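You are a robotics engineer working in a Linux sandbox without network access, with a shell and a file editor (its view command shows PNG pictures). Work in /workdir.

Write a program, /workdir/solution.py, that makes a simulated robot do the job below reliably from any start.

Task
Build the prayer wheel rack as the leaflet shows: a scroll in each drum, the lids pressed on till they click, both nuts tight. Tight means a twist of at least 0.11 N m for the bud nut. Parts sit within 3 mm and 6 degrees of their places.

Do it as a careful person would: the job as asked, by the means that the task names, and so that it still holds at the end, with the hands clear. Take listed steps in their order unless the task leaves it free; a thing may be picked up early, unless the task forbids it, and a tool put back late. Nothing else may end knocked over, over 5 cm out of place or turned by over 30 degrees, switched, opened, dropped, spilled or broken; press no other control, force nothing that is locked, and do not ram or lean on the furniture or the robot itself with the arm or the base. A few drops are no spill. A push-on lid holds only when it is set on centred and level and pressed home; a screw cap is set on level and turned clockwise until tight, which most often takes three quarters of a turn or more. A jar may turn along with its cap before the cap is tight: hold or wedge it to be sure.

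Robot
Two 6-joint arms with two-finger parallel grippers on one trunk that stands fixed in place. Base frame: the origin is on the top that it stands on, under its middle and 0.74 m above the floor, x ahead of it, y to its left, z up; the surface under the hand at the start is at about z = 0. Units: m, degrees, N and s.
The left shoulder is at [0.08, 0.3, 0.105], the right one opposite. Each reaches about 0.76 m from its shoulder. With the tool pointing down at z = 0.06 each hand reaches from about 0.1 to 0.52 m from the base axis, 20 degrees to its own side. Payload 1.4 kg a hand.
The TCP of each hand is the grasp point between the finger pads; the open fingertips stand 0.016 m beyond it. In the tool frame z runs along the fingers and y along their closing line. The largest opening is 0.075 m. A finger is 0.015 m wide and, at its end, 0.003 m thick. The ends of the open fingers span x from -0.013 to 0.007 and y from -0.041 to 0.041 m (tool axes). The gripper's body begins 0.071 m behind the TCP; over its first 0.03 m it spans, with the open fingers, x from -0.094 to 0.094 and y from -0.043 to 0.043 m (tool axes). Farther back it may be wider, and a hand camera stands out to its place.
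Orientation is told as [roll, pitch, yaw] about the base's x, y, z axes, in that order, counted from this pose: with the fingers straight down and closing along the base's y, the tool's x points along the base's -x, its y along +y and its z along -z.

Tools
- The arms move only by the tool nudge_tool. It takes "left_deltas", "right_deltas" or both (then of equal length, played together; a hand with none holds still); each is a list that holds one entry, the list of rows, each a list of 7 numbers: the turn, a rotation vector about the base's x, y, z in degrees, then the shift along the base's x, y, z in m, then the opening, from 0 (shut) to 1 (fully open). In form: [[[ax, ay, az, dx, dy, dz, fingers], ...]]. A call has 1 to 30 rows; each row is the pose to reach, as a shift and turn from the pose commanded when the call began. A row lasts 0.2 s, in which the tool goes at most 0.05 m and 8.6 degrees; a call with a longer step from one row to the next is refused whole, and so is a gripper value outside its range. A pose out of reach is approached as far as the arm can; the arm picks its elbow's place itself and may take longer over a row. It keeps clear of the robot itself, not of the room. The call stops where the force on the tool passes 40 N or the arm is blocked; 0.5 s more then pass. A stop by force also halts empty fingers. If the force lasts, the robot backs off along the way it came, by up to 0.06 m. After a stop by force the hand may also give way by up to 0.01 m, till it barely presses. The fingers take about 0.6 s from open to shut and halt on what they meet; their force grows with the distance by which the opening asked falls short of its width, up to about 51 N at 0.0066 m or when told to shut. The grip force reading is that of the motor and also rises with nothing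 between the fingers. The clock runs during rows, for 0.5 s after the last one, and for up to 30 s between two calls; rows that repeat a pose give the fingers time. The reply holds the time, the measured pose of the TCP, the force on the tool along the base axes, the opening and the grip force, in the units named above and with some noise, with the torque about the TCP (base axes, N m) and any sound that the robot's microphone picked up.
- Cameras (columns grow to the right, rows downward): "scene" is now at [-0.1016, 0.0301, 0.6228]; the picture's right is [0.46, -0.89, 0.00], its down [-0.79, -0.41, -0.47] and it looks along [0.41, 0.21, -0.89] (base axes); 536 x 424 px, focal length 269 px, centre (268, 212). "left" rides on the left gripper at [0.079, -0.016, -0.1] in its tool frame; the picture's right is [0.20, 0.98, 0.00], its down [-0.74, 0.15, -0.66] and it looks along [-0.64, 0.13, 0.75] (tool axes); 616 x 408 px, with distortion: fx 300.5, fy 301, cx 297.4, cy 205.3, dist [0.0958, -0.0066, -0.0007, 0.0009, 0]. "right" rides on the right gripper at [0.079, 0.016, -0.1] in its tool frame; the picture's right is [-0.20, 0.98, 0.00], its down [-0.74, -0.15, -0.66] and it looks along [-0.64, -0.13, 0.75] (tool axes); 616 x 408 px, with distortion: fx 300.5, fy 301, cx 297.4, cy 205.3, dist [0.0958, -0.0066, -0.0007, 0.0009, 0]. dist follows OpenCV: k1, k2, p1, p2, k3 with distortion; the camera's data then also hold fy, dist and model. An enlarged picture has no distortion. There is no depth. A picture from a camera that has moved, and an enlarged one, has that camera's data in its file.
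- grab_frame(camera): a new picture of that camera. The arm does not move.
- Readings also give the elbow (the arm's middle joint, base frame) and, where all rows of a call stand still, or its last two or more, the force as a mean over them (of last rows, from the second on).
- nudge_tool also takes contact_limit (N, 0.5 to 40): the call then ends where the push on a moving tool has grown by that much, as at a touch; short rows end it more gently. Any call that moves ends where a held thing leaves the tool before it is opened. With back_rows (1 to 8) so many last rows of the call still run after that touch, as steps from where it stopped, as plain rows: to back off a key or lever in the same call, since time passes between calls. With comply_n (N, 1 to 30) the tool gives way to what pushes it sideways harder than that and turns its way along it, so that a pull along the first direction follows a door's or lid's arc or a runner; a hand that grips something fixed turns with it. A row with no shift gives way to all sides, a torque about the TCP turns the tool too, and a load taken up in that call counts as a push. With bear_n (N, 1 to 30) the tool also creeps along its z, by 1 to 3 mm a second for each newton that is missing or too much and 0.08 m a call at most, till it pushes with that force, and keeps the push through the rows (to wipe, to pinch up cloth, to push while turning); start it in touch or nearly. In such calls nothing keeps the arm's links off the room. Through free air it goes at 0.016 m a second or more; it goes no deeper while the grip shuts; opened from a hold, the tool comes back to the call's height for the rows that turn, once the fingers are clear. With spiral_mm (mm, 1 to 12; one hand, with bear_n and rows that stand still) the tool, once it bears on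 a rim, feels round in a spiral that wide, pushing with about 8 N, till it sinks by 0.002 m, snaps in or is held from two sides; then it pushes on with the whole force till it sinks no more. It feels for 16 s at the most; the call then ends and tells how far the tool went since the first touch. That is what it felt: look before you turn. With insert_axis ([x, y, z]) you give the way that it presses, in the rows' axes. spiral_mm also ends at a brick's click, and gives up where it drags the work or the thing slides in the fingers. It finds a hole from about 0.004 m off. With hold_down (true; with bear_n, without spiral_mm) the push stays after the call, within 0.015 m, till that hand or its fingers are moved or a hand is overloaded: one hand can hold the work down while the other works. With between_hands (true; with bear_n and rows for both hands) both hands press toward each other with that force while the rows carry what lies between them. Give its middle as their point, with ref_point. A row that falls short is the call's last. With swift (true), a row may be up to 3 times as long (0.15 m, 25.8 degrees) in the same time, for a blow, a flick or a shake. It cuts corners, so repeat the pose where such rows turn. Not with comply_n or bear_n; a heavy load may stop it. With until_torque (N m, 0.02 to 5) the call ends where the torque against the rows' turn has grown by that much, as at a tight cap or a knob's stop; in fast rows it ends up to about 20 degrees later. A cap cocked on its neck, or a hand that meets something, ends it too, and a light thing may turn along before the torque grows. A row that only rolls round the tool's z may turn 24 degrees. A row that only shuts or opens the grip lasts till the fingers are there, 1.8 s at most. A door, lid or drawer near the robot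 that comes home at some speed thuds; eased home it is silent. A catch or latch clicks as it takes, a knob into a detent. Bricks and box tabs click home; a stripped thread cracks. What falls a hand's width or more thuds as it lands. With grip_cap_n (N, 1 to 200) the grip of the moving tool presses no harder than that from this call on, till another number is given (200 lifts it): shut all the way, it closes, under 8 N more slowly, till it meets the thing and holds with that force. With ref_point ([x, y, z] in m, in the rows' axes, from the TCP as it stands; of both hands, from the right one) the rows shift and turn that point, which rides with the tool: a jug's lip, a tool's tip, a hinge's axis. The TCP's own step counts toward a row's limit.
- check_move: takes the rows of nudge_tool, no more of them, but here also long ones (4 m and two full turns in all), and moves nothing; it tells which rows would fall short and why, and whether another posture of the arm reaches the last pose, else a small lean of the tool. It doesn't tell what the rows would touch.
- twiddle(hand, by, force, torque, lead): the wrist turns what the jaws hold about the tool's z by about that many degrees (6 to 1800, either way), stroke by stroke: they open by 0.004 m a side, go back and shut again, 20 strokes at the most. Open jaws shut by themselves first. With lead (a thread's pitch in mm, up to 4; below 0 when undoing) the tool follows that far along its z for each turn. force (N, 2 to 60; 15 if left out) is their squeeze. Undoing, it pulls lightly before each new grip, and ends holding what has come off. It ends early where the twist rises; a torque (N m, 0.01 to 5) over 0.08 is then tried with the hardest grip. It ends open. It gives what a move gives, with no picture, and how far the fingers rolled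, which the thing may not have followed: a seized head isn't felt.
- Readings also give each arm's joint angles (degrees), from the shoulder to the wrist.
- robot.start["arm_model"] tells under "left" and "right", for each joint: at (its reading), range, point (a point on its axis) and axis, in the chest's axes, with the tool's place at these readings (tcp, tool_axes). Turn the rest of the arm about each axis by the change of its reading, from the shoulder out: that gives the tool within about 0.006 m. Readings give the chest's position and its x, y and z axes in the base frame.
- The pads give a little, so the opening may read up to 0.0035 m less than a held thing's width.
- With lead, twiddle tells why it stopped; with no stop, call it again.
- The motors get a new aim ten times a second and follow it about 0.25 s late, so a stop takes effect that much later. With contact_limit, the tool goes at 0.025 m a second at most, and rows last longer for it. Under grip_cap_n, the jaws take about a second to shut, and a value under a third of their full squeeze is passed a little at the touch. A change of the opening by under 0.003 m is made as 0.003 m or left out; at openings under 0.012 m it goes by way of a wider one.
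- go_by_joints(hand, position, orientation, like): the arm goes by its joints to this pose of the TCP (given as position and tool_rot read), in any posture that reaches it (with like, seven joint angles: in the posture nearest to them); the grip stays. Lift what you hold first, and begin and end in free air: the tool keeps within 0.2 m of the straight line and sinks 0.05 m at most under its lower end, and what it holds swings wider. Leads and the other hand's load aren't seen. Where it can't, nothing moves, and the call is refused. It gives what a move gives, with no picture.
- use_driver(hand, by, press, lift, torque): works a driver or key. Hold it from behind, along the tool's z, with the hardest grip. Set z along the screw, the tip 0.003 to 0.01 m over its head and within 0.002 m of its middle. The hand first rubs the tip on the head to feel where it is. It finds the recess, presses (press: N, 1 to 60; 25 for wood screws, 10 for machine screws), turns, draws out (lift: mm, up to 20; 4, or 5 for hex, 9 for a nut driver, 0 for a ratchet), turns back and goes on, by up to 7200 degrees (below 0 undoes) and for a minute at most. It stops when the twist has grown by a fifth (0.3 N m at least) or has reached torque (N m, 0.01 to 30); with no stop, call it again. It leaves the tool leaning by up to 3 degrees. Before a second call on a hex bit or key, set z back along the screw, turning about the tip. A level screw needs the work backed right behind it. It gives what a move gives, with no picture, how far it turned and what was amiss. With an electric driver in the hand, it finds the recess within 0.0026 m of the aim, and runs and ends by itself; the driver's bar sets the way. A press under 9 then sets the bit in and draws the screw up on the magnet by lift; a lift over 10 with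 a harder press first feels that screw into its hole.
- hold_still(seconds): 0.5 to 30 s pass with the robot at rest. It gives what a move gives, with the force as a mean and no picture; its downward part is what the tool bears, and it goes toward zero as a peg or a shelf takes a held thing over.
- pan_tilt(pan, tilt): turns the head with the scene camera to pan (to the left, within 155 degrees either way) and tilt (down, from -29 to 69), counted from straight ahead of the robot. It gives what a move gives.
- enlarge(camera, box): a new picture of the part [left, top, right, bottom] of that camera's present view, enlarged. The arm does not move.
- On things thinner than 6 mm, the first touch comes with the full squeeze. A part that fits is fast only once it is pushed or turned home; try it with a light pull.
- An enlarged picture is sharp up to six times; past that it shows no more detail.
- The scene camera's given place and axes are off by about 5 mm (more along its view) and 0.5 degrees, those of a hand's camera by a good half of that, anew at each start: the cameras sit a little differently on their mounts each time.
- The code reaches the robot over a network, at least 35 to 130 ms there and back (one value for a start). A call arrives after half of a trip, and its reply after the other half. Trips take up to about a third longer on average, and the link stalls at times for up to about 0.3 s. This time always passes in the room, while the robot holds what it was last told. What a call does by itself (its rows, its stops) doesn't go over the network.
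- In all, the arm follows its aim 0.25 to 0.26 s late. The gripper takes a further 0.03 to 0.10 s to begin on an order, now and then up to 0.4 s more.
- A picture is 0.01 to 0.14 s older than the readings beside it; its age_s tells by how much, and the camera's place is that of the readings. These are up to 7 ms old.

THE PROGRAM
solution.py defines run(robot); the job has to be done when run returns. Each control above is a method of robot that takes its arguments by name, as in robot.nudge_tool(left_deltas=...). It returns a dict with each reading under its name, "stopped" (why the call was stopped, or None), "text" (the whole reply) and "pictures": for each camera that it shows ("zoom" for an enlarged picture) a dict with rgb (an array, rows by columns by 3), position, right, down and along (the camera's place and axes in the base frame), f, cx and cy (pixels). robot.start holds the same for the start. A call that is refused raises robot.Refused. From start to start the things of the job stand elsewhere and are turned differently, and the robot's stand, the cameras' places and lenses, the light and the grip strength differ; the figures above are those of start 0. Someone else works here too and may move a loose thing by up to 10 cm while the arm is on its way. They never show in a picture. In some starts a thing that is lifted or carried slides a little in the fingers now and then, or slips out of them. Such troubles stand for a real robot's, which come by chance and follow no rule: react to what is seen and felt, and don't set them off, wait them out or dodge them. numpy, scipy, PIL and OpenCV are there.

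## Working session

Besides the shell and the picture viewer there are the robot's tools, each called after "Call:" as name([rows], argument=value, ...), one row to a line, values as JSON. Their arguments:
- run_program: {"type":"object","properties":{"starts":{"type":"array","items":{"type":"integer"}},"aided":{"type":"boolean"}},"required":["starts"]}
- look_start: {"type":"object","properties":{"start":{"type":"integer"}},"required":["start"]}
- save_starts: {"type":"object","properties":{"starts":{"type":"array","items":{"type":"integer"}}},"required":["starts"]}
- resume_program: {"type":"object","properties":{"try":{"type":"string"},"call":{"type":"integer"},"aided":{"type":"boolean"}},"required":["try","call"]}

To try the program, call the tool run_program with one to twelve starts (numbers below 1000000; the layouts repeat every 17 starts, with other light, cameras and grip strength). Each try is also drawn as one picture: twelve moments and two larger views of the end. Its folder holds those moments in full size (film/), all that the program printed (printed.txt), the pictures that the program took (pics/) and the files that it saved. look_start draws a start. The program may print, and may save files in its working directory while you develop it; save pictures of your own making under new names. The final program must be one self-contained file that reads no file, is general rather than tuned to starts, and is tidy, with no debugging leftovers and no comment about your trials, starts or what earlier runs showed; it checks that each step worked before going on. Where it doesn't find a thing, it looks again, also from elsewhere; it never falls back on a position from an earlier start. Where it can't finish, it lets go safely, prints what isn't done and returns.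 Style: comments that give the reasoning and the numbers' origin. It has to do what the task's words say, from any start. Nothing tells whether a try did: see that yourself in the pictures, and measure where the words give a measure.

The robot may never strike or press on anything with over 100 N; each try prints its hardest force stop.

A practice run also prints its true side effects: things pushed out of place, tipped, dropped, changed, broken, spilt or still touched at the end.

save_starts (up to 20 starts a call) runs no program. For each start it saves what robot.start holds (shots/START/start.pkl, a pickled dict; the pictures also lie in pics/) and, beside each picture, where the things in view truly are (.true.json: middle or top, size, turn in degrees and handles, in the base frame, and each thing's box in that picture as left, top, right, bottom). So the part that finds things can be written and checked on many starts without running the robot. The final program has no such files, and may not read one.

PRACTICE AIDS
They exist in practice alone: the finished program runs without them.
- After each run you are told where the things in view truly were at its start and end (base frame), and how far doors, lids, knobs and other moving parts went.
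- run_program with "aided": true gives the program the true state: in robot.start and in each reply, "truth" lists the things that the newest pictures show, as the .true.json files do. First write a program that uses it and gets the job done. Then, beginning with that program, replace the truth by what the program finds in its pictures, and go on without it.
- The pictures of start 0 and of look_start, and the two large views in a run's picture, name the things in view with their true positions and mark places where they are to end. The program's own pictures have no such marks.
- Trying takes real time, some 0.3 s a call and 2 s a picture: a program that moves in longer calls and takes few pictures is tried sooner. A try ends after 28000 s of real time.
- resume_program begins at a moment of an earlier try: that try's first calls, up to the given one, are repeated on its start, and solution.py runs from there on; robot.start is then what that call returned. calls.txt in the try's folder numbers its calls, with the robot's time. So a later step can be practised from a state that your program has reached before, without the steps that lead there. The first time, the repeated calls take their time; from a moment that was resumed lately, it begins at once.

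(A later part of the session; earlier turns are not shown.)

```bash
cd /workdir && grep -n "SHORT" runs/036_start189/log.txt | cut -c1-300 | sed -n '1,8p'; grep -c SHORT runs/036_start189/log.txt; grep "SHORT" runs/036_start189/log.txt | sed 's/.*would fall short: //' | cut -c1-60 | sort | uniq -c | sort -rn | head; sed -n 975,985p runs/036_start189/calls.txt | cut -c1-400
```

```text
1123: 901  665.6 SHORT left 5 [-58.7   46.09  35.39  66.37 -21.17 -23.82] left hand would fall short: row 4, 5 (row 4: the arm can't take that pose from this posture; short by 0.005 m and 0.0 degrees; no clear posture reaches the last pose from here; it does with the tool t
1129: 903  667.5 SHORT left 27 [-59.07  46.42  30.25  67.82 -20.4  -23.17] left hand would fall short: row 1, 2 (row 1: the arm can't take that pose from this posture; short by 0.021 m and 2.0 degrees; another posture of the arm reaches the last pose)
1131: 904  667.5 SHORT left 27 [-59.2   46.6   30.21  72.32 -18.67 -21.75] left hand would fall short: row 1 (row 1: the arm can't take that pose from this posture; short by 0.019 m and 2.0 degrees; another posture of the arm reaches the last pose)
1133: 905  667.5 SHORT left 28 [-59.07  46.42  30.25  67.82 -20.4  -23.17] left hand would fall short: row 1, 2 (row 1: the arm can't take that pose from this posture; short by 0.021 m and 2.0 degrees; another posture of the arm reaches the last pose)
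1135: 906  667.5 SHORT left 27 [-59.07  46.42  30.25  67.82 -20.4  -23.17] left hand would fall short: row 1, 2 (row 1: the arm can't take that pose from this posture; short by 0.021 m and 2.0 degrees; another posture of the arm reaches the last pose)
1137: 907  667.5 SHORT left 27 [-59.2   46.6   30.21  72.32 -18.67 -21.75] left hand would fall short: row 1 (row 1: the arm can't take that pose from this posture; short by 0.019 m and 2.0 degrees; another posture of the arm reaches the last pose)
1139: 908  667.5 SHORT left 28 [-59.07  46.42  30.25  67.82 -20.4  -23.17] left hand would fall short: row 1, 2 (row 1: the arm can't take that pose from this posture; short by 0.021 m and 2.0 degrees; another posture of the arm reaches the last pose)
1141: 909  667.5 SHORT left 27 [-59.07  46.42  30.25  67.82 -20.4  -23.17] left hand would fall short: row 1, 2 (row 1: the arm can't take that pose from this posture; short by 0.021 m and 2.0 degrees; another posture of the arm reaches the last pose)
796
    520 row 1, 2 (row 1: the arm can't take that pose from this post
    271 row 1 (row 1: the arm can't take that pose from this posture
      3 row 1, 2, 3 (row 1: the arm can't take that pose from this p
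      1 row 4, 5 (row 4: the arm can't take that pose from this post
      1 row 1, 2, 3, 4 (row 1: the arm can't take that pose from thi
975 683.0 s check_move
976 683.1 s check_move
977 683.1 s check_move
978 683.5 s check_move
979 683.6 s check_move
980 683.6 s check_move
981 684.1 s check_move
982 684.2 s check_move
983 684.3 s check_move
984 684.9 s check_move
985 684.9 s check_move
```

```bash
cd /workdir && cat src/g_skills.py
```

```text
# ---------------------------------------------------------------------------------------------
# Handling. Every move near a part ends with a picture and is corrected from it.
# ---------------------------------------------------------------------------------------------

def examine(rig, view, thing, *doubts):
    """Find a thing in a view. A small part's distance shows only in its size, so it is enlarged."""
    if not rig.observe(view, thing, *doubts):
        return False
    if thing.name in ROUND:
        rig.observe(rig.closer(view, thing.middle(), 0.042 if thing.name == "drum" else 0.03), thing)
    return True


def look(rig, arm, thing=None):
    """Find the arm's load, and a thing on the table, in one picture of the hand's camera."""
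    view = rig.picture(arm)
    if arm.load and not examine(rig, view, arm.load, *IN_HAND):
        raise Setback(f"the {arm.load.name} isn't seen in the fingers")
    if thing:
        planned = thing.pose()
        if not examine(rig, view, thing, *ON_TABLE):
            if thing in rig.loose():
                rig.lose(thing)
            raise Setback(f"the {thing.name} isn't seen where it was")
        if norm((thing.pose() - planned)[:3, 3]) > 0.015:  # more than the plan's margins allow for
            raise Setback(f"the {thing.name} isn't where the move was planned")
    return view


def inspect(rig, part):
    """See from three sides which way up a part is, for from one side several rests can look alike."""
    def novelty(cameras):  # best from other sides than before, and from about half way up
        rays = unit(cameras[:, :3, 3] - part.middle())
        return -np.max([rays @ ray for ray in sights] + [0.5 * np.abs(rays[:, 2] - 0.7)], 0)

    def support(match):
        def alike(spot, tilt):
            cosine = spot[:3, 0] @ match[2][:3, 0] if tilt % 180 else 1
            return tilt == match[3] and (abs(cosine) if part.name in EITHER_WAY_UP else cosine) > 0.85

        return sum(max([0] + [m[0] - 1 for m in ballot if alike(*m[2:])]) for ballot in ballots) + 0.05 * (not match[3])

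    sights, ballots = [], []
    for _ in range(3):
        arm, posture = vantage(rig, part.middle(), (0.17, 0.22, 0.3), novelty)
        travel(rig, arm, posture)
        view = rig.picture(arm)
        rig.observe_landmarks(view)
        view = rig.closer(view, part.middle(), 0.06)
        sights.append(unit(view.camera()[:3, 3] - part.middle()))
        ballots.append(rig.rests_seen(view, part))
    best = max(itertools.chain(*ballots), key=lambda match: support(match) + 0.01 * match[0], default=None)
    log("INSPECT", part.name, part.middle(), "was", part.tilt, np.array(sights), sorted({(round(float(support(m)), 2), m[3], int(round(heading(m[2][:3, 0]), -1))) for m in itertools.chain(*ballots)}, reverse=True)[:7])  #DEV
    if not best or support(best) < 0.25:
        rig.lose(part)
        raise Setback(f"the {part.name} isn't made out from close by")
    part.put(None, settled(best[2]), on_table(6, 8 if best[3] % 180 else 0.1), best[3])
    part.doubtful = False
    rig.observe(view, part)
    # What stopped a rolling part, and is wider than a jar, is the leaflet's front.
    if rig.clutter[norm(GRID - part.middle(), axis=-1) < 0.14].min() < -0.075:
        rig.fronts.append(part.middle())


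def align(rig, arm, thing, goal, point, degrees, mm, slack=0.2):
    """Look and correct till the tool is at goal() within these limits, judged at one of its points.
    With each try the limits grow by the share slack, for a stretched arm can't be set so finely."""
    for attempt in range(6):
        look(rig, arm, thing)
        off = norm(miss(arm.pose(), goal(), point) / np.sqrt(np.diag(spread(degrees, mm))))
        log("align", thing.name, attempt, "off %.2f" % off, miss(arm.pose(), goal(), point) * np.r_[[57.3] * 3, [1000] * 3])  #DEV
        if off < 1 + slack * attempt:
            return
        arm.settle(goal())
    raise Setback(f"the {arm.hand} hand doesn't come to rest at the {thing.name}")


def rise(arm, height):
    """Lift the hand straight up; it leans only from where the wrist can't go on without."""
    arm.follow(arm.posture(lifted(arm, arm.pose(), np.linspace(0, height, int(height / 0.015) + 2)[1:])), learn=0)


def check_grip(arm, kind):
    """The pads give by up to 3.5 mm; outside of that the fingers hold something else, or nothing."""
    if not -4.5 * MM < arm.width - kind.width < 2 * MM:
        raise Setback(f"the fingers read {arm.width / MM:.1f} mm on a {kind.name}")


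def reach_for(rig, arm, part, goal):
    """Bring the open fingers round a part; goal(height) is the tool's pose that far above the hold."""
    kind, arm.aim = part.kind, goal()
    arm.opening = open_width(kind) / OPEN
    travel(rig, arm, arm.posture(lifted(arm, goal(), 0.06)))
    look(rig, arm, part)
    top = carried(part.pose(), part_balls(part.name))[:, 2:].sum(1).max()
    above = top + 0.007 - tip_height(goal())  # the fingertips just clear the part
    lean = inv(goal(above)) @ lifted(arm, goal(), above)
    arm.line(goal(above) @ lean)
    align(rig, arm, part, lambda: goal(above) @ lean, kind.pad, 3, (4, 4, 5))
    arm.line(goal(), 0.008)
    align(rig, arm, part, goal, kind.pad, 2, (2.2, 2.2, 2))


def grip(rig, arm, part, hold, facing):
    kind = part.kind
    reach_for(rig, arm, part, lambda height=0.0: shift(z=height) @ part.pose() @ facing @ hold)
    # The pads centre the part and square it to themselves; its other offsets stay as they were.
    line = np.abs(hold[:3, 1])
    offset = gap(inv(hold), inv(arm.pose()) @ part.pose() @ facing) * np.r_[line, 1 - line]
    arm.set_fingers(0, kind.grip)
    log("grip", kind.name, arm.width)  #DEV
    check_grip(arm, kind)
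    part.put(arm, inv(hold) @ step(offset), spread((0.7, 1.2, 0.5), (1.2, 0.5, 1.2)), part.tilt)
    arm.load, part.kind = part, kind


def take(rig, arm, part, hold, facing):
    grip(rig, arm, part, hold, facing)
    rise(arm, 0.06)
    check_grip(arm, part.kind)
    look(rig, arm)
    log("held", part.name, gap(inv(hold), part.local()) * np.r_[[57.3] * 3, [1000] * 3])  #DEV


def let_go(arm, *where):
    """Open a little and note where the load now is, as for Thing.put."""
    part, width, arm.load = arm.load, arm.load.kind.width, None
    part.put(*where)
    arm.set_fingers(width + 0.007)


def set_down(rig, arm, spots):
    """Put the load on the handiest of these free spots. One that had fallen over is turned as far
    toward upright as the hand can go, or else laid so that it suits the next swing best."""
    part, grasped = arm.load, inv(arm.load.local())
    across, along = (turn(1, SLANTS) @ grasped)[:, 2, 1:3].T  # how the closing line and the fingers rise
    downward = (along < -0.45) & (np.abs(across) < np.abs(across).min() + 0.15)
    tilts = SLANTS[downward] if part.tilt else [0]
    flats = np.reshape([spot @ headings(part.kind) for spot in spots], (-1, 1, 4, 4))
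    poses = flats @ np.array([lying(part.name, tilt) for tilt in tilts])
    if part.tilt:
        rests, (drops, costs) = outcome(part.kind, tilts)[0], landings(rig, arm, part, poses @ grasped)
        costs += prospects(rig, part, spots)[0][downward].reshape(len(tilts), -1).T
        poses[..., 2, 3] += drops
    else:
        rests, costs = tilts, table_costs(rig, arm, part.kind, shift(z=2 * MM) @ poses @ grasped)
    if not np.isfinite(costs).any():
        raise Setback(f"the {part.name} can't be set down as it is held")
    i, j = np.unravel_index(costs.argmin(), costs.shape)

    def goal(height):
        return shift(z=height) @ poses[i, j] @ inv(part.local())

    arm.aim = goal(0)
    travel(rig, arm, arm.posture(lifted(arm, goal(0), 0.06)))
    check_grip(arm, part.kind)
    view = rig.picture(arm)
    examine(rig, view, part, *IN_HAND)  # if it isn't made out, the table will show where it is
    rig.observe_landmarks(view)
    arm.line(goal(0.012))
    arm.line(goal(-3 * MM), 0.005, learn=0)
    off = (part.pose() - poses[i, j])[:3, 3]
    log("set down", part.name, part.middle(), "off", off / MM, "tilt", tilts[j], "rest", rests[j], "cost %.2f" % costs[i, j])  #DEV
    if off[2] > 8 * MM:
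        raise Setback(f"the {part.name} doesn't get down to the table")
    spot = shift(*off[:2]) @ flats[i, 0] @ turn(2, 180 * (tilts[j] < 0))
    part.doubtful = bool(part.tilt)
    let_go(arm, None, spot, on_table(8, 5) if part.tilt else on_table(2, 1), rests[j])
    rise(arm, 0.06)
    if not part.doubtful:
        look(rig, arm, part)


def rake(rig, part):
    """Draw a part that is out of reach nearer with the loose rail, and lay the rail back."""
    rail = rig.loose("rail")[0]
    give = np.array([[raking(rig, arm, part, hold)[0] for hold in grasps(rail.kind)[0]] for arm in rig.arms])
    _, arm, moved, *how, spot = choose(rig, [rail], [give])
    home = moved.pose()
    take(rig, arm, moved, *how)
    if spot is not None:
        return set_down(rig, arm, [spot])
    hold = inv(rail.local())
    cost, poses = raking(rig, arm, part, hold)
    log("RAKE", part.name, part.middle(), arm.hand, "cost %.2f" % cost); checkpoint(rig, "rake")  #DEV
    if not np.isfinite(cost):
        raise Setback(f"the {part.name} can't be raked in with the rail as it is held")
    above, behind, end = poses @ hold
    stroke = (end - behind)[:3, 3]
    arm.aim, pull = behind, shift(*stroke - 0.04 * unit(stroke))  # the first 4 cm only take up gap and give
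    travel(rig, arm, arm.posture(above))
    check_grip(arm, rail.kind)
    # The camera can't see the rail's lower end. The stretched arm is soft, at under 0.1 N a mm, so
    # aiming 5 mm into the table only makes sure that the end brushes it.
    arm.line(shift(z=-5 * MM) @ behind, 0.008, learn=0)
    arm.line(shift(z=-5 * MM) @ end, 0.006, learn=0)
    part.put(None, pull @ settled(part.anchor), on_table(10), part.tilt)
    part.doubtful = True
    arm.line(pull @ above, learn=0)
    set_down(rig, arm, [home] + free_spots(rig, rail))
    inspect(rig, part)


def gauge(rig, arm, place, facing):
    """Stand the held nut on the rail for a moment. That tells its distance from the camera, which
    pictures alone give only to some 3 mm: too little to tell the stud's top from its thread."""
    nut = arm.load

    def spot():  # midway between the stud and the next hole
        return seat_of(rig, nut.kind, 0.8 * place) @ facing

    arm.line(shift(z=0.008) @ spot() @ inv(nut.local()))
    look(rig, arm, rig.stand)
    arm.line(shift(z=-0.005) @ spot() @ inv(nut.local()), 0.004, learn=0)
    look(rig, arm, rig.stand)
    log("gauge", gap(spot(), nut.pose()) * np.r_[[57.3] * 3, [1000] * 3]); truth_error(rig, arm, nut)  #DEV
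    if abs(gap(spot(), nut.pose())[5]) > 4.5 * MM:
        raise Setback("the nut didn't come to stand on the rail")
    rig.belief.impose(lambda: inv(spot()) @ nut.pose(), np.r_[rig.stand.slots(), nut.slots()], np.eye(4),
                      spread((1, 1, 90), (100, 100, 0.2)))
    log("gauged", gap(spot(), nut.pose()) * np.r_[[57.3] * 3, [1000] * 3], rig.belief.x[nut.bias]); truth_error(rig, arm, nut)  #DEV
    rise(arm, 0.018)


def thread(rig, arm, place, facing):
    """Bring the load's hole over the tip of its spindle or stud, and a little way down on it."""
    part, kind = arm.load, arm.load.kind
    tip = kind.tip - kind.seat

    def goal(height, offset=np.eye(4)):
        return shift(z=height) @ seat_of(rig, kind, place) @ facing @ offset @ inv(part.local())

    arm.aim = goal(0)
    travel(rig, arm, arm.posture(lifted(arm, goal(tip + 0.008), 0.016)))
    check_grip(arm, kind)
    look(rig, arm, rig.stand)
    if kind.name == "nut":
        gauge(rig, arm, place, facing)
    push, enough = (6 * MM, NUT_ENTERS / 2 * MM) if kind.name == "nut" else (9 * MM, 3.5 * MM)
    # A hole catches a tip within some 2 mm, and the rail both of its studs within half of that. The
    # camera looks along the part's x and is least sure of it, so a miss is first corrected that way.
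    catch = (1 if kind.name == "rail" else 2) * MM
    for x, y in ((0, 0), (1, 0), (-1, 0), (0, 1), (0, -1), (2, 0), (-2, 0)):
        offset = shift(x * catch, y * catch)
        arm.settle(goal(tip + 0.005, offset))
        align(rig, arm, rig.stand, lambda: goal(tip + 0.005, offset), part.local()[:3, 3],
              (1.5, 1.5, 0.4) if kind.name == "rail" else (1.5, 1.5, 10), (0.9, 0.9, 3), slack=0.4)
        truth_error(rig, arm, part); checkpoint(rig, "hover " + kind.name)  #DEV
        arm.line(goal(tip - push, offset), 0.004, learn=0)
        check_grip(arm, kind)
        rig.belief.loosen(rig.stand.slot, on_table(0.5, 0.2))
        look(rig, arm, rig.stand)
        error = gap(seat_of(rig, kind, place) @ shift(z=tip) @ facing, part.pose())
        log("threaded", kind.name, x, y, error * np.r_[[57.3] * 3, [1000] * 3]); truth_error(rig, arm, part)  #DEV
        if norm(error[3:5]) < 6 * MM and error[5] < -enough:  # too near to have gone down beside the tip
            part.place = place
            return
        arm.line(goal(tip + 0.008, offset), learn=0)
        look(rig, arm, rig.stand)
    raise Setback(f"the {kind.name} didn't go onto the tip")


def height_left(rig, part):
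    """How far above its seat a part on the stand is."""
    return (part.pose() - seat_of(rig, part.kind, part.place))[2, 3]


def press_home(rig, arm):
    """Press the lid down, harder and harder, till it clicks."""
    rest, knob = arm.command, apply(arm.load.local(), 0.02 * UP)
    for force in PRESSES:
        if not rig.clicked:
            arm.send([rest + arm.bearing(arm.q, knob, force)] * 3)
            log("press", force, arm.force, rig.clicked)  #DEV
    arm.send([rest] * 2)


def leave(rig, arm):
    """Let go of a part on its spindle or stud, and see that it lies where it should."""
    part, kind = arm.load, arm.load.kind
    facing = turn(2, heading((inv(rig.stand.pose()) @ part.pose())[:3, 0]))
    let_go(arm, rig.stand, shift(part.place * MM, 0, kind.rest) @ facing, spread((0.5, 0.5, 0.1), (0.4, 0.4, 1)))
    rig.belief.loosen(rig.stand.slot, on_table(0.7, 0.3))
    view = rig.picture(arm)
    rig.observe(view, rig.stand)
    seen = examine(rig, view, part, 0.0, spread((2, 2, 0.1), (1, 1, 10)))
    log("SEATED", kind.name, part.place, seen, part.local()[:3, 3] / MM); truth_error(rig, arm, part)  #DEV
    if kind.name == "rail" and not seen:  # one hole may have been taken for another
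        rig.lose(part)
        raise Setback("the rail isn't seen on its seat")
    # The drum's rim, 8 mm above the scroll's top, can pass for it.
    if part.local()[2, 3] - kind.rest > (12 if kind.name == "scroll" else 3) * MM:
        raise Setback(f"the {kind.name} sticks above its seat")
    if kind.name == "lid" and not rig.clicked:
        raise Setback("the lid didn't click")
    if kind.name != "nut":
        rig.finish(part)


def seat(rig, arm, drop=0.0):
    """Lower a threaded part to that far above its seat, and leave it. The spindle guides it now,
    and knows better than the camera where it belongs, so the hand just goes straight down."""
    part, kind = arm.load, arm.load.kind
    arm.line(shift(z=drop + kind.rest - kind.seat - height_left(rig, part)) @ arm.pose(), 0.01, learn=0)
    checkpoint(rig, "lowered " + kind.name)  #DEV
    if kind.name == "lid":
        press_home(rig, arm)
    leave(rig, arm)
    rise(arm, max(kind.tip - kind.seat - drop, kind.height) - kind.low + 0.025)


def put_on(rig, arm, places):
    """Put the load on the handiest of these places of the stand."""
    part, kind = arm.load, arm.load.kind
    poses = np.array([seat_of(rig, kind, place) @ headings(kind) for place in places]) @ inv(part.local())
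    costs, drops = seat_costs(rig, arm, kind, poses)
    if not np.isfinite(costs.min()):
        raise Setback(f"the {kind.name} can't be put on as it is held")
    i, j = np.unravel_index(costs.argmin(), costs.shape)
    log("put_on", kind.name, places[i], "facing", j, "drop", drops[i, j], "cost %.2f" % costs.min())  #DEV
    thread(rig, arm, places[i], headings(kind)[j])
    seat(rig, arm, drops[i, j])


def reseat(rig, part):
    """Take a part anew where it was left on its spindle, and push it the rest of the way."""
    arm, hold, facing = choose_hold(rig, part)
    grip(rig, arm, part, hold, facing)
    seat(rig, arm)


def tighten(rig, nut):
    """Screw a nut down stroke by stroke, turning the tilted hand about the stud, till it is tight."""
    arm, hold, arc = choose_stroke(rig, nut)
    kind = nut.kind

    def goal(height=0.0, yaw=arc[0]):
        return shift(z=height) @ nut.pose() @ turn(2, yaw) @ hold

    def twist(yaws, height=-2 * MM, **options):
        """Turn through these facings, pressing down lightly, and read the torque about the stud."""
        arm.follow(arm.posture(goal(height, np.array(yaws))), learn=0, **options)
        value = (arm.torque + np.cross((arm.pose() - nut.pose())[:3, 3], arm.force))[2]
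        log("twist", "%.0f %.3f" % (arc[0] - yaws[-1], value), "width %.1f" % (arm.width / MM))  #DEV
        return value

    def turn_back(yaws):
        """The open fingers go back higher up, where their tips can't catch the sides of the rail."""
        heights = np.minimum(np.arange(len(yaws)) / 2, 1) * HOP
        arm.follow(arm.posture(np.array([goal(*row) for row in zip(heights, yaws)][::-1])), learn=0)

    reach_for(rig, arm, nut, goal)
    free = [twist([yaw], HOP) for yaw in arc[1:5]][1:]  # what the joints' friction alone reads
    turn_back(arc[:5])
    for _ in range(int(TURNS * 360 / (arc[0] - arc[-1]))):
        checkpoint(rig, "stroke")  #DEV
        align(rig, arm, rig.stand, goal, kind.pad, 3, (2.2, 2.2, 2.5))
        examine(rig, rig.picture(arm), nut, spread(0.1, (0.05, 0.05, 0.5)))
        log("stroke", "height %.1f" % (height_left(rig, nut) / MM), "idle %.3f" % np.median(free)); truth_error(rig, arm, nut, True)  #DEV
        # Each stroke begins as a short trial with a firm grip, under which the fingers slip only
        # at 0.3 N m or more. If the nut is free, the rest is turned with a grip that slips at a
        # quarter of that, so that the loose stand isn't dragged round when the nut meets the rail.
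        arm.set_fingers(0, 35)
        check_grip(arm, kind)
        idle, yaw = np.median(free), arc[2]
        extra = [twist(arc[1:3]) - idle]
        while extra[-1] > TIGHT / 2.5 and sorted([0] + extra)[-2] < TIGHT and len(extra) < 7:
            yaw -= 3
            extra.append(twist([yaw]) - idle)
        tight = sorted([0] + extra)[-2] >= TIGHT  # twice, for one reading may be a stray one
        if not tight:
            free += [idle + extra[-1]] * bool(extra[-1] < TIGHT / 2.5)
            twist(np.r_[yaw, arc[arc < yaw]], grip_cap_n=8)
        arm.set_fingers(kind.width + 0.012)
        if tight:
            break
        turn_back(arc)
    else:
        raise Setback("the nut doesn't get tight")
    look(rig, arm, rig.stand)
    log("TIGHT", np.array(extra), "height %.1f" % (height_left(rig, nut) / MM)); truth_error(rig, arm, nut, True)  #DEV
    if height_left(rig, nut) > 3.5 * MM:  # it began 6 mm up, and its height is seen to some 3 mm
        raise Setback("the nut sticks above the rail")
    rig.finish(nut)
    rise(arm, 0.05)
```

```bash
cd /workdir && cat src/a_geometry.py | sed -n 60,151p; sed -n 1123p runs/036_start189/log.txt; grep "SHORT" runs/036_start189/log.txt | grep -v "row 1, 2 (\|row 1 (" | cut -c1-330
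```

```text
def miss(T, goal, point):
    """The turn, and the shift of a point that rides with T, that lead to the goal; in the base's axes."""
    return np.r_[Rotation.from_matrix(goal[:3, :3] @ T[:3, :3].T).as_rotvec(), apply(goal, point) - apply(T, point)]


def spread(degrees, mm):
    """Covariance of a step, from standard deviations (one number or one per axis)."""
    return np.diag(np.r_[np.radians(degrees) * np.ones(3), np.multiply(mm, MM) * np.ones(3)] ** 2)


def moved_on(cov, T):
    """The covariance of a step, told in the axes of a pose T that rides with it."""
    A = np.kron(np.eye(2), T[:3, :3].T)
    A[3:, :3] = T[:3, :3].T @ np.cross(np.eye(3), T[:3, 3]).T
    return A @ cov @ A.T


def heading(v):
    return np.degrees(np.arctan2(v[..., 1], v[..., 0]))


# ---------------------------------------------------------------------------------------------
# Arm kinematics. The lengths are those of robot.start["arm_model"]. Joints, in degrees: base,
# shoulder, elbow, wrist pitch, wrist yaw, roll, with the same signs for both arms.
# ---------------------------------------------------------------------------------------------

SIDE = {"left": 1, "right": -1}
SHOULDER, UPPER_ARM, FOREARM, ELBOW_BEND, WRIST = 0.02, 0.264, 0.25224, 13.76, 0.074
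ROLL_TO_TCP = shift(0.044, 0, 0.1662)
DOWN = turn(1, 180)  # the tool at orientation [0, 0, 0]
LIMITS = np.array([[-148, -88, 14, -88, -88, -118], [148, 118, 175, 88, 88, 118]])


def base_of(hand):
    return np.array([0.06, 0.3 * SIDE[hand], 0.105])


def links(hand, q):
    """Poses of shoulder, elbow, wrist pitch, wrist yaw and TCP; q may be an array of postures."""
    q = np.asarray(q, float).T
    shoulder = shift(*base_of(hand)) @ turn(2, q[0]) @ shift(x=SHOULDER) @ turn(1, q[1])
    elbow = shoulder @ shift(z=UPPER_ARM) @ turn(1, q[2] - ELBOW_BEND)
    pitch = elbow @ shift(z=FOREARM) @ turn(1, q[3] + ELBOW_BEND - 180)
    yaw = pitch @ shift(z=-WRIST) @ turn(0, q[4])
    return shoulder, elbow, pitch, yaw, yaw @ turn(2, q[5]) @ DOWN @ ROLL_TO_TCP


def forward(hand, q):
    return links(hand, q)[-1]


def jacobian(hand, q):
    """The TCP's turn and shift (base axes) per radian of each joint; q may be an array of postures."""
    shoulder, elbow, pitch, yaw, tool = links(hand, q)
    joints = ((shift(*base_of(hand)) + 0 * tool, 2), (shoulder, 1), (elbow, 1), (pitch, 1), (yaw, 0), (yaw, 2))
    return np.stack([np.concatenate([T[..., :3, k], np.cross(T[..., :3, k], (tool - T)[..., :3, 3])], -1)
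                     for T, k in joints], -1)


def inverse(hand, T):
    """The posture (elbow up) for a TCP pose or an array of them; NaN where out of reach."""
    T = T @ inv(ROLL_TO_TCP) @ DOWN
    c = T[..., :3, 3] - base_of(hand)
    base = heading(c)
    M = turn(2, -base) @ T
    pitch = np.arctan2(M[..., 0, 2], M[..., 2, 2])
    r = np.hypot(c[..., 0], c[..., 1]) + WRIST * np.sin(pitch) - SHOULDER
    z = c[..., 2] + WRIST * np.cos(pitch)
    cosine = (r * r + z * z - UPPER_ARM ** 2 - FOREARM ** 2) / (2 * UPPER_ARM * FOREARM)
    bend = np.arccos(np.where(np.abs(cosine) <= 1, cosine, np.nan))
    lift = np.arctan2(r, z) - np.arctan2(FOREARM * np.sin(bend), UPPER_ARM + FOREARM * np.cos(bend))
    lift, elbow = np.degrees(lift), np.degrees(bend) + ELBOW_BEND
    return np.stack([base, lift, elbow, np.degrees(pitch) + 180 - lift - elbow,
                     np.degrees(np.arcsin(np.clip(-M[..., 1, 2], -1, 1))),
                     np.degrees(np.arctan2(M[..., 1, 0], M[..., 1, 1]))], -1)


def room_in_joints(q):
    """Degrees left to the nearest joint limit; below 0 for a posture that can't be taken."""
    return np.nan_to_num(np.minimum(q - LIMITS[0], LIMITS[1] - q).min(-1), nan=-99)


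def spare_reach(q):
    """How much farther the arm would reach with its elbow straight."""
    return (UPPER_ARM + FOREARM) * (1 - np.cos(np.radians(q[..., 2] - ELBOW_BEND) / 2))


def pointing(yaw, tilt):
    """Tool orientation with a level closing line, the fingers tilted from plumb toward yaw."""
    return turn(2, yaw) @ turn(1, -np.asarray(tilt)) @ DOWN
 901  665.6 SHORT left 5 [-58.7   46.09  35.39  66.37 -21.17 -23.82] left hand would fall short: row 4, 5 (row 4: the arm can't take that pose from this posture; short by 0.005 m and 0.0 degrees; no clear posture reaches the last pose from here; it does with the tool t
 901  665.6 SHORT left 5 [-58.7   46.09  35.39  66.37 -21.17 -23.82] left hand would fall short: row 4, 5 (row 4: the arm can't take that pose from this posture; short by 0.005 m and 0.0 degrees; no clear posture reaches the last pose from here; it does with the tool t
1097  667.5 SHORT left 27 [-57.78  47.78  28.13  72.63 -18.08 -22.57] left hand would fall short: row 1, 2, 3 (row 1: the arm can't take that pose from this posture; short by 0.021 m and 3.0 degrees; another posture of the arm reaches the last pose)
1349  667.5 SHORT left 25 [-56.37  49.35  26.96  74.73 -24.38 -22.72] left hand would fall short: row 1, 2, 3, 4 (row 1: the arm can't take that pose from this posture; short by 0.019 m and 4.0 degrees; another posture of the arm reaches the last pose)
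1361  667.5 SHORT left 27 [-57.5   47.98  28.11  72.49 -18.16 -21.79] left hand would fall short: row 1, 2, 3 (row 1: the arm can't take that pose from this posture; short by 0.021 m and 3.0 degrees; another posture of the arm reaches the last pose)
1364  667.5 SHORT left 27 [-57.5   47.98  28.11  72.49 -18.16 -21.79] left hand would fall short: row 1, 2, 3 (row 1: the arm can't take that pose from this posture; short by 0.021 m and 3.0 degrees; another posture of the arm reaches the last pose)
```

```bash
cd /workdir && cat src/h_job.py; cat dev/hooks.py | head -120; cat res
```

```text
# ---------------------------------------------------------------------------------------------
# The job
# ---------------------------------------------------------------------------------------------

PATIENCE = 24  # moves spent on one part after which the job is given up
TROUBLES = Setback, ValueError, IndexError, cv2.error  # the others come from a view or a plan with nothing in it


def glance(rig, arm):
    """Take in what a hand's camera sees from where it is."""
    view = rig.picture(arm)
    rig.observe_landmarks(view)
    rig.scan(view)
    rig.note_table(view)


def explore(rig, names, glances):
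    """As long as parts are missing, look with the hands' cameras where the table wasn't seen bare."""
    def near(points, reach):
        return np.exp(-(np.min([norm((GRID - point)[..., :2], axis=-1) for point in points], 0) / reach) ** 2)

    for arm in rig.arms:
        if any(map(rig.missing, names)) and not arm.load:
            glance(rig, arm)
    # Parts stand within some 0.2 m of one another, and one that fell is most likely close by.
    # Most of what looks like clutter is clutter, but a part may stand hidden behind it.
    worth = near([thing.middle() for thing in rig.things], 0.18)
    worth += sum(8 * near([point], 0.12) for name, point in rig.lost.items() if rig.missing(name))
    worth *= (from_bases(GRID) < 0.78) * (0.15 + (rig.clutter > 0)) * (norm(GRID, axis=-1) > 0.05)
    for body in FEET + rig.things:
        worth[body.distance(GRID) < 0.015] = 0
    for _ in range(glances):
        if not any(map(rig.missing, names)):
            break
        unseen = cv2.GaussianBlur(worth * ~rig.searched, (0, 0), 2)
        cells = np.unravel_index(np.argsort(-unseen, None)[:400], unseen.shape)
        point = GRID[cells][0]
        worth *= 1 - 0.9 * near([point], 0.06)
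        log("explore", point, unseen.max(), [n for n in names if rig.missing(n)])  #DEV
        with contextlib.suppress(Setback):
            arm, posture = vantage(rig, point + 0.01 * UP, (0.22, 0.3, 0.42, 0.56),
                                   lambda cameras: coverage(cameras, GRID[cells]) @ unseen[cells] / unseen[cells].sum())
            travel(rig, arm, posture)
            worth[cells] *= 1 - 0.6 * (coverage(arm.pose() @ arm.lens, GRID[cells]) > 0)
            glance(rig, arm)


def look_on_stand(rig, kind):
    """A part that fell over its spindle or stud, and isn't on the table, may have dropped onto it."""
    for place in rig.open_places(kind.name) if kind.name in rig.lost else ():
        part = Thing(rig.belief, kind.name, np.eye(4), on_table(1))
        part.put(rig.stand, shift(place * MM, 0, kind.rest), spread((1, 1, 0.1), (0.5, 0.5, 2)))
        if rig.missing(kind.name) and norm((part.middle() - rig.lost[kind.name])[:2]) < 0.03:
            top = apply(part.pose(), (kind.height + 0.02) * UP)
            arm, posture = vantage(rig, top, (0.22, 0.3), lambda cameras: coverage(cameras, top[None])[:, 0])
            travel(rig, arm, posture)
            view = look(rig, arm, rig.stand)
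            if rig.observe(rig.closer(view, part.middle(), part.size), part):
                part.place = place
                rig.things.append(part)
                if kind.name not in ("lid", "nut") and height_left(rig, part) < 3 * MM:
                    rig.finish(part)


def calibrate(rig, arm):
    """Learn an arm's errors by looking at the stand from three postures, at first from well clear."""
    visited = []
    for margin in (0.07, 0.05, 0.04):
        Q = outlooks(rig, arm, rig.stand.middle(), (0.26, 0.33, 0.42, 0.52), margin)
        if len(Q):
            novelty = np.min([norm(Q - q, axis=1) for q in visited], 0) if visited else -norm(Q - tucked(arm, 0), axis=1)
            visited.append(Q[np.argmax(np.minimum(novelty, 70) - 0.1 * norm(Q - arm.q, axis=1))])
            with contextlib.suppress(Setback):
                travel(rig, arm, visited[-1])
                rig.observe(rig.picture(arm), rig.stand, *ON_TABLE)
            report(rig, arm)  #DEV


def prepare(rig):
    """Draw the arms in, turn them out of the scene camera's way as far as walls allow, and find the things."""
    for arm in rig.arms[::-1]:
        rig.observe_fingers(rig.picture(arm))
        start = arm.pose()
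        with contextlib.suppress(Setback):
            arm.swing([arm.posture(lifted(arm, shift(*-0.08 * (start[:3, 3] - base_of(arm.hand))) @ start, 0.05)),
                       tucked(arm, arm.q[0])])
        rig.note_table(rig.overview(60 * SIDE[arm.hand]))
    for outward in (60, 0, 30):
        if not rig.stand:
            for arm in rig.arms:
                Q = np.array([tucked(arm, angle * SIDE[arm.hand]) for angle in np.linspace(outward, 0, 5)])
                with contextlib.suppress(Setback):
                    arm.swing([Q[np.minimum(room(rig, arm, Q, OPEN), 0.015).argmax()]])
            rig.survey()
    if not rig.stand:
        raise Setback("the stand wasn't found")
    for arm in rig.arms:
        calibrate(rig, arm)
        view = rig.overview(60 * SIDE[arm.hand])  # with the arm over here, what it hid comes into view
        rig.scan(view)
        rig.note_table(view)
        with contextlib.suppress(Setback):
            park(rig, arm)
    explore(rig, KINDS, 4)


def out_of_reach(rig, kind, setbacks):
    """A part that should be raked in now. The rail is the rake, so the nuts are seen to before it goes on.
    What a hand can just about get at is raked too, but taken as it is at every third try."""
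    parts = rig.loose("nut" if kind.name == "rail" else kind.name) if rig.open_places("rail") else []
    far = [part for part in parts if from_bases(part.middle()) > HANDY + 0.02 and (9 if setbacks % 3 < 2 else np.inf)
           <= (9 if part.tilt else hold_costs(rig, part, part.pose())[0].min())]
    return far[0] if far and (kind.name == "rail" or far == parts) else None


def advance(rig, kind, setbacks):
    """Do the next thing that brings a part of this kind nearer to being fast in its place."""
    places, far = rig.open_places(kind.name), out_of_reach(rig, kind, setbacks)
    holder = next((arm for arm in rig.arms if arm.load), None)
    doubtful = [part for part in rig.loose(kind.name) if part.doubtful]
    fallen = [part for part in rig.loose(kind.name) if part.tilt]
    if holder and setbacks % 2 and holder.load.kind is kind and not (far and kind.name == "rail"):
        put_on(rig, holder, places)
    elif holder:  # a second try didn't help, so the part is taken anew
        set_down(rig, holder, free_spots(rig, holder.load))
    elif rig.seated(kind.name):
        (tighten if kind.name == "nut" else reseat)(rig, rig.seated(kind.name)[0])
    elif far and rig.loose("rail"):
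        rake(rig, far)
    elif doubtful:
        inspect(rig, doubtful[0])
    elif fallen:
        arm, *how, spots = choose_turn(rig, fallen[0])
        take(rig, arm, *how)
        set_down(rig, arm, spots)
    elif rig.loose(kind.name):
        k, arm, *how, spot = choose(rig, rig.loose(kind.name), [giving(rig, kind, place) for place in places])
        take(rig, arm, *how)
        if spot is None:
            put_on(rig, arm, [places[k]])
        else:
            set_down(rig, arm, [spot])
    else:
        raise Setback(f"no {kind.name} is to be found")


def back_off(rig, arm):
    """Lift a hand clear of whatever it was at. It keeps its load, unless that is on the stand."""
    if arm.aim is not None:
        arm.shunned, arm.aim = arm.shunned + [arm.aim], None
    if arm.load and arm.load.place is not None:
        with contextlib.suppress(Setback):  # if it isn't home, it stays on the list
            leave(rig, arm)
    if arm.load:
        try:
            check_grip(arm, arm.load.kind)
        except Setback:
            rig.lose(arm.load, fell=True)
            arm.load = None
    if not arm.load and arm.opening == 0:
        arm.set_fingers(arm.width + 0.012)
    low = carried(arm.pose(), hand_balls(arm.hand, arm.width))[:, 2].min()
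    low = min(low, *carried(arm.pose(), burden(arm))[:, 2]) if arm.load else low
    if low < 0.15:  # the stand with its nuts is that high
        rise(arm, 0.16 - low)
        arm.lose_track()
    try:
        park(rig, arm)
    except Setback:  # the other arm may have to make way first
        park(rig, rig.other(arm), arm.balls(every=10))
        park(rig, arm)


def lower_first(rig):
    """The hand that was at work has to leave first, for the other one may be making room for it."""
    return sorted(rig.arms, key=lambda arm: tip_height(arm.pose()))


def recover(rig, kind):
    """Clear the hands out of the way and look at everything again."""
    for arm in lower_first(rig):
        back_off(rig, arm)
    rig.searched[:] = False
    rig.survey()
    explore(rig, [kind.name], 3)
    look_on_stand(rig, kind)
    explore(rig, [kind.name], 5)


def build(rig):
    """Put the parts on kind by kind. Whatever goes wrong, the answer is to back off and look again."""
    for kind in KINDS.values():
        while rig.open_places(kind.name):
            done, setbacks, troubled = len(rig.done), 0, False
            for _ in range(PATIENCE):
                try:
                    if troubled:
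                        recover(rig, kind)
                    troubled = False
                    checkpoint(rig, kind.name)  #DEV
                    if len(rig.done) == done:
                        advance(rig, kind, setbacks)
                except TROUBLES as trouble:
                    log("SETBACK", trouble, "" if isinstance(trouble, Setback) else crash())  #DEV
                    print(f"{kind.name}: {trouble}")
                    setbacks, troubled = setbacks + 1, True
                if len(rig.done) > done and not troubled:
                    break
            else:
                return


def stow(rig):
    """Leave both hands empty and clear of the work."""
    for arm in lower_first(rig):
        for _ in range(3):
            with contextlib.suppress(*TROUBLES):
                back_off(rig, arm)
            if arm.load:
                with contextlib.suppress(*TROUBLES):
                    set_down(rig, arm, free_spots(rig, arm.load))
            elif tip_height(arm.pose()) > 0.17:
                break


def run(robot):
    rig = Rig(robot)
    try:
        prepare(rig)
    except TROUBLES as trouble:
        log("SETBACK", trouble, crash())  #DEV
        print(f"at the start: {trouble}")
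    report(rig)  #DEV
    if rig.stand:
        build(rig)
        stow(rig)
    undone = [f"{len(rig.open_places(name))} x {name}" for name in KINDS if rig.open_places(name)]
    print("Not done: " + ", ".join(undone) if undone else "The rack is built.")
    log("FINISHED", undone, "real %.0f cpu %.0f" % (_time.time() - DEV.t0, _time.process_time()))  #DEV
import pickle as _pk, os as _os, time as _time
np.set_printoptions(linewidth=250,precision=3,suppress=True)
class DEV: keep=True; f=None; calls=0; clock=0; truth=[]; n=0; pic=0; t0=_time.time(); quiet=False; rig=None; ft=[]; cmds=[]
def log(*a):
    if DEV.quiet: return
    if DEV.f is None: DEV.f=open('log.txt','w')
    print('%4d %6.1f'%(DEV.calls,DEV.clock),*[np.array2string(x,precision=4 if np.abs(x).max()<1 and x.shape==(3,) else 2,separator=' ',max_line_width=300) if isinstance(x,np.ndarray) and x.size else x for x in a],file=DEV.f,flush=True)
def crash():
    import traceback; return 'CRASH '+traceback.format_exc().replace('\n',' | ')[-900:]
def count_call(name,reply):
    DEV.calls+=1; DEV.clock=reply.get('clock',DEV.clock)
    if reply.get('truth'): DEV.truth=reply['truth']
    t=reply['text']
    if name=='nudge_tool' and DEV.rig:
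        for a in DEV.rig.arms: DEV.ft.append((DEV.calls,a.hand,reply[a.hand+'_joint angles'],reply.get(a.hand+'_mean force'),reply[a.hand+'_ft_force'],reply[a.hand+'_torque'],a.load is not None))
    if reply.get('stopped') or 'leant' in t or name not in('nudge_tool','grab_frame','enlarge','pan_tilt','check_move') or 'sound' in t.lower() or 'hear' in t.lower() or 'microphone' in t.lower(): log('TEXT',name,' | '.join(l for l in t.split('\n') if not l.startswith(('left_','right_','chest','clock','head pan')))[:700])
NAMES={'stand':'wheel stand','bush':'bearing bush','drum':'wheel drum','scroll':'paper scroll','lid':'drum lid','rail':'top rail','nut':'bud nut'}
def report(rig,arm=None):
    x=rig.belief.x
    if arm: s=x[arm.slot]; log("calib",arm.hand,"zero",s[:6],"sag",s[6:10],"offset",s[10:13]*1000,"play",s[13:19],"drift",s[19:]*1000); return
    for t in rig.things: log('thing',t.name,t.pose()[:3,3],round(float(heading(t.pose()[:3,0])),1),type(t.carrier).__name__)
    im=np.dstack([np.maximum(rig.bare*120,(rig.walls<0)*255),rig.bare*120,rig.covered*120+(rig.clutter<0)*130]).astype(np.uint8)
    for t in rig.things: cv2.circle(im,tuple(int(v) for v in (t.pose()[1::-1,3]-GRID[0,0,1::-1])/CELL),2,(0,255,0),-1)
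    cv2.imwrite('map.png',cv2.resize(im[::-1,::-1],None,fx=3,fy=3,interpolation=0))
def shape_name(s): return ([k for k in SHAPES if SHAPES[k][0] is s[0]]+[None])[0]
def show_fit(view,shapes,prior,T,others,cov,after,share,count,good):
    name=shape_name(shapes) or 'fingers'; d=gap(prior,T)
    log('fit',name,view.arm.hand if view.arm else 'scene','OK' if good else 'BAD','share %.2f n %d maha %.1f'%(share,count,d@inv(cov)@d),'d',d*np.r_[[57.3]*3,[1000]*3],'sd',np.sqrt(np.diag(after))[3:]*1000,'f %d swell %.2f'%(view.f[0],fit.last['swell']))
    if name=='fingers' and good or DEV.quiet: return
    if not hasattr(view,'im'): view.im=cv2.resize(cv2.cvtColor(view.picture['rgb'],cv2.COLOR_RGB2BGR),None,fx=1.5,fy=1.5,interpolation=cv2.INTER_CUBIC); view.no=DEV.calls; cv2.putText(view.im,str(view.no),(5,20),0,0.7,(255,255,0),2)
    P,M,C=outline(shapes,T,others); uv,n,g,ok=in_pixels(view,T,P,M)
    for p in uv[ok]: cv2.circle(view.im,tuple(int(x) for x in np.round(((p+.5)*1.5-.5)*8)),6,(0,255,0) if good else (255,0,255),-1,cv2.LINE_AA,3)
    _os.makedirs('fits',exist_ok=True); cv2.imwrite('fits/%04d.jpg'%view.no,view.im)
    if view.arm:
        DEV.n+=1; pic=dict(view.picture); pic['rgb']=cv2.imencode('.png',pic['rgb'])[1] if not good or DEV.keep else None
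        if pic['rgb'] is not None: pic['done']=list(DEV.rig.done) if DEV.rig else []; _pk.dump((pic,name,prior,T,cov,[(p,shape_name(s) or view.arm.width) for p,s in others],share,good),open('fits/%04d_%s_%d.pkl'%(view.no,name,DEV.n),'wb'))

def dump_rig(rig):
    th=rig.things; ref=lambda c: None if c is None else ('arm',rig.arms.index(c)) if isinstance(c,Arm) else ('thing',th.index(c))
    skip=('rig','belief','robot','arms','things','stand','shapes','kind','carrier','load')
    own=lambda o:{k:v for k,v in vars(o).items() if k not in skip}
    return dict(calls=DEV.calls,rig=own(rig),belief=vars(rig.belief),stand=ref(rig.stand),arms=[(own(a),ref(a.load)) for a in rig.arms],things=[(own(t),ref(t.carrier)) for t in th])
def load_rig(robot,d):
    rig=Rig.__new__(Rig); rig.clicked=False; rig.chance=np.random.default_rng(0); rig.done=[]; rig.lost={}; rig.fronts=[]; rig.casts=dict(scene=0,left=0,right=0); rig.pale,rig.printed=np.zeros((2,)+GRID.shape[:2],bool); rig.walls=np.full(GRID.shape[:2],0.5,np.float32); vars(rig).update(d['rig']); rig.robot=robot; rig.belief=Belief(); vars(rig.belief).update(d['belief'])
    rig.arms=[Arm.__new__(Arm) for _ in d['arms']]; rig.things=[Thing.__new__(Thing) for _ in d['things']]
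    get=lambda r: None if r is None else (rig.arms if r[0]=='arm' else rig.things)[r[1]]
    for a,(v,l) in zip(rig.arms,d['arms']): a.aim=None; a.shunned=[]; a.bumps=[]; vars(a).update(v); a.rig=rig; a.belief=rig.belief; a.load=get(l)
    for t,(v,c) in zip(rig.things,d['things']): t.tilt=0; t.rest=np.eye(4); t.doubtful=False; vars(t).update(v); t.belief=rig.belief; t.shapes=SHAPES[t.name]; t.kind=(TIPPED if t.tilt else KINDS).get(t.name); t.carrier=get(c); t.bias=t.bias if hasattr(t,'bias') else rig.belief.add(np.diag([0.035,0.035,0.015])**2*({'nut':1}.get(t.name,0.01))**2)
    rig.stand=get(d['stand']); [rig.finish(t) for t in list(rig.things) if getattr(t,'fast',0)]; rig.stand.shapes=assembly(rig.done); DEV.calls=d['calls']; DEV.rig=rig; [a.take(robot.start) for a in rig.arms if robot and 'left_position' in robot.start]; return rig
def checkpoint(rig,tag):
    DEV.rig=rig
    if DEV.quiet: return
    _os.makedirs('ck',exist_ok=True); import gzip
    with gzip.open('ck/%d.pkl.gz'%DEV.calls,'wb',compresslevel=1) as f: _pk.dump(dump_rig(rig),f)
    log('CHECKPOINT',tag,'real %.0f'%(_time.time()-DEV.t0)); _pk.dump((DEV.ft,DEV.cmds),open('ft.pkl','wb'))
def resume(robot,path):
    import gzip
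    return load_rig(robot,_pk.load(gzip.open('/workdir/runs/'+path)))
def truth_error(rig,arm,part,more=False):
    T=[t for t in DEV.truth if t['name']==NAMES[part.name]]; S=[t for t in DEV.truth if t['name']=='wheel stand']
    if not T or not S: return
    c=apply(part.pose(),part.kind.height/2*UP); t=min(T,key=lambda t:norm(t['centre']-c))
    e=(c-apply(rig.stand.pose(),0.06585*UP))-(np.array(t['centre'])-S[0]['centre'])
    cam=(arm.pose()@arm.lens)[:3,3]; v=unit(c-cam); l=unit(np.cross(UP,v)); u=np.cross(v,l)
    log('ERR',part.name,'view %.1f lat %.1f up %.1f dist %.0f | z %.1f'%(e@v/MM,e@l/MM,e@u/MM,norm(c-cam)/MM,e[2]/MM),'true',np.array(t['centre'])/MM,{k:v for k,v in t.items() if k not in('name','centre','size','box')} if more else '','stand',S[0]['centre'],S[0].get('yaw',''))
def keep_view(rig,view,part):
    if DEV.quiet: return
    _os.makedirs('insp',exist_ok=True); pic=dict(view.picture); pic['rgb']=cv2.imencode('.png',pic['rgb'])[1]
    T=[t for t in DEV.truth if t['name']==NAMES[part.name]]
    _pk.dump((pic,rig.arms.index(view.arm),dump_rig(rig),part.name,part.middle(),T),open('insp/%04d.pkl'%DEV.calls,'wb'))
#!/bin/bash
sed "s/RUN/$1/; s/CALL/$2/" /workdir/dev/${3:-x_res.py} > /workdir/dev/x_tmp.py; cd /workdir; python build.py x_tmp.py
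```

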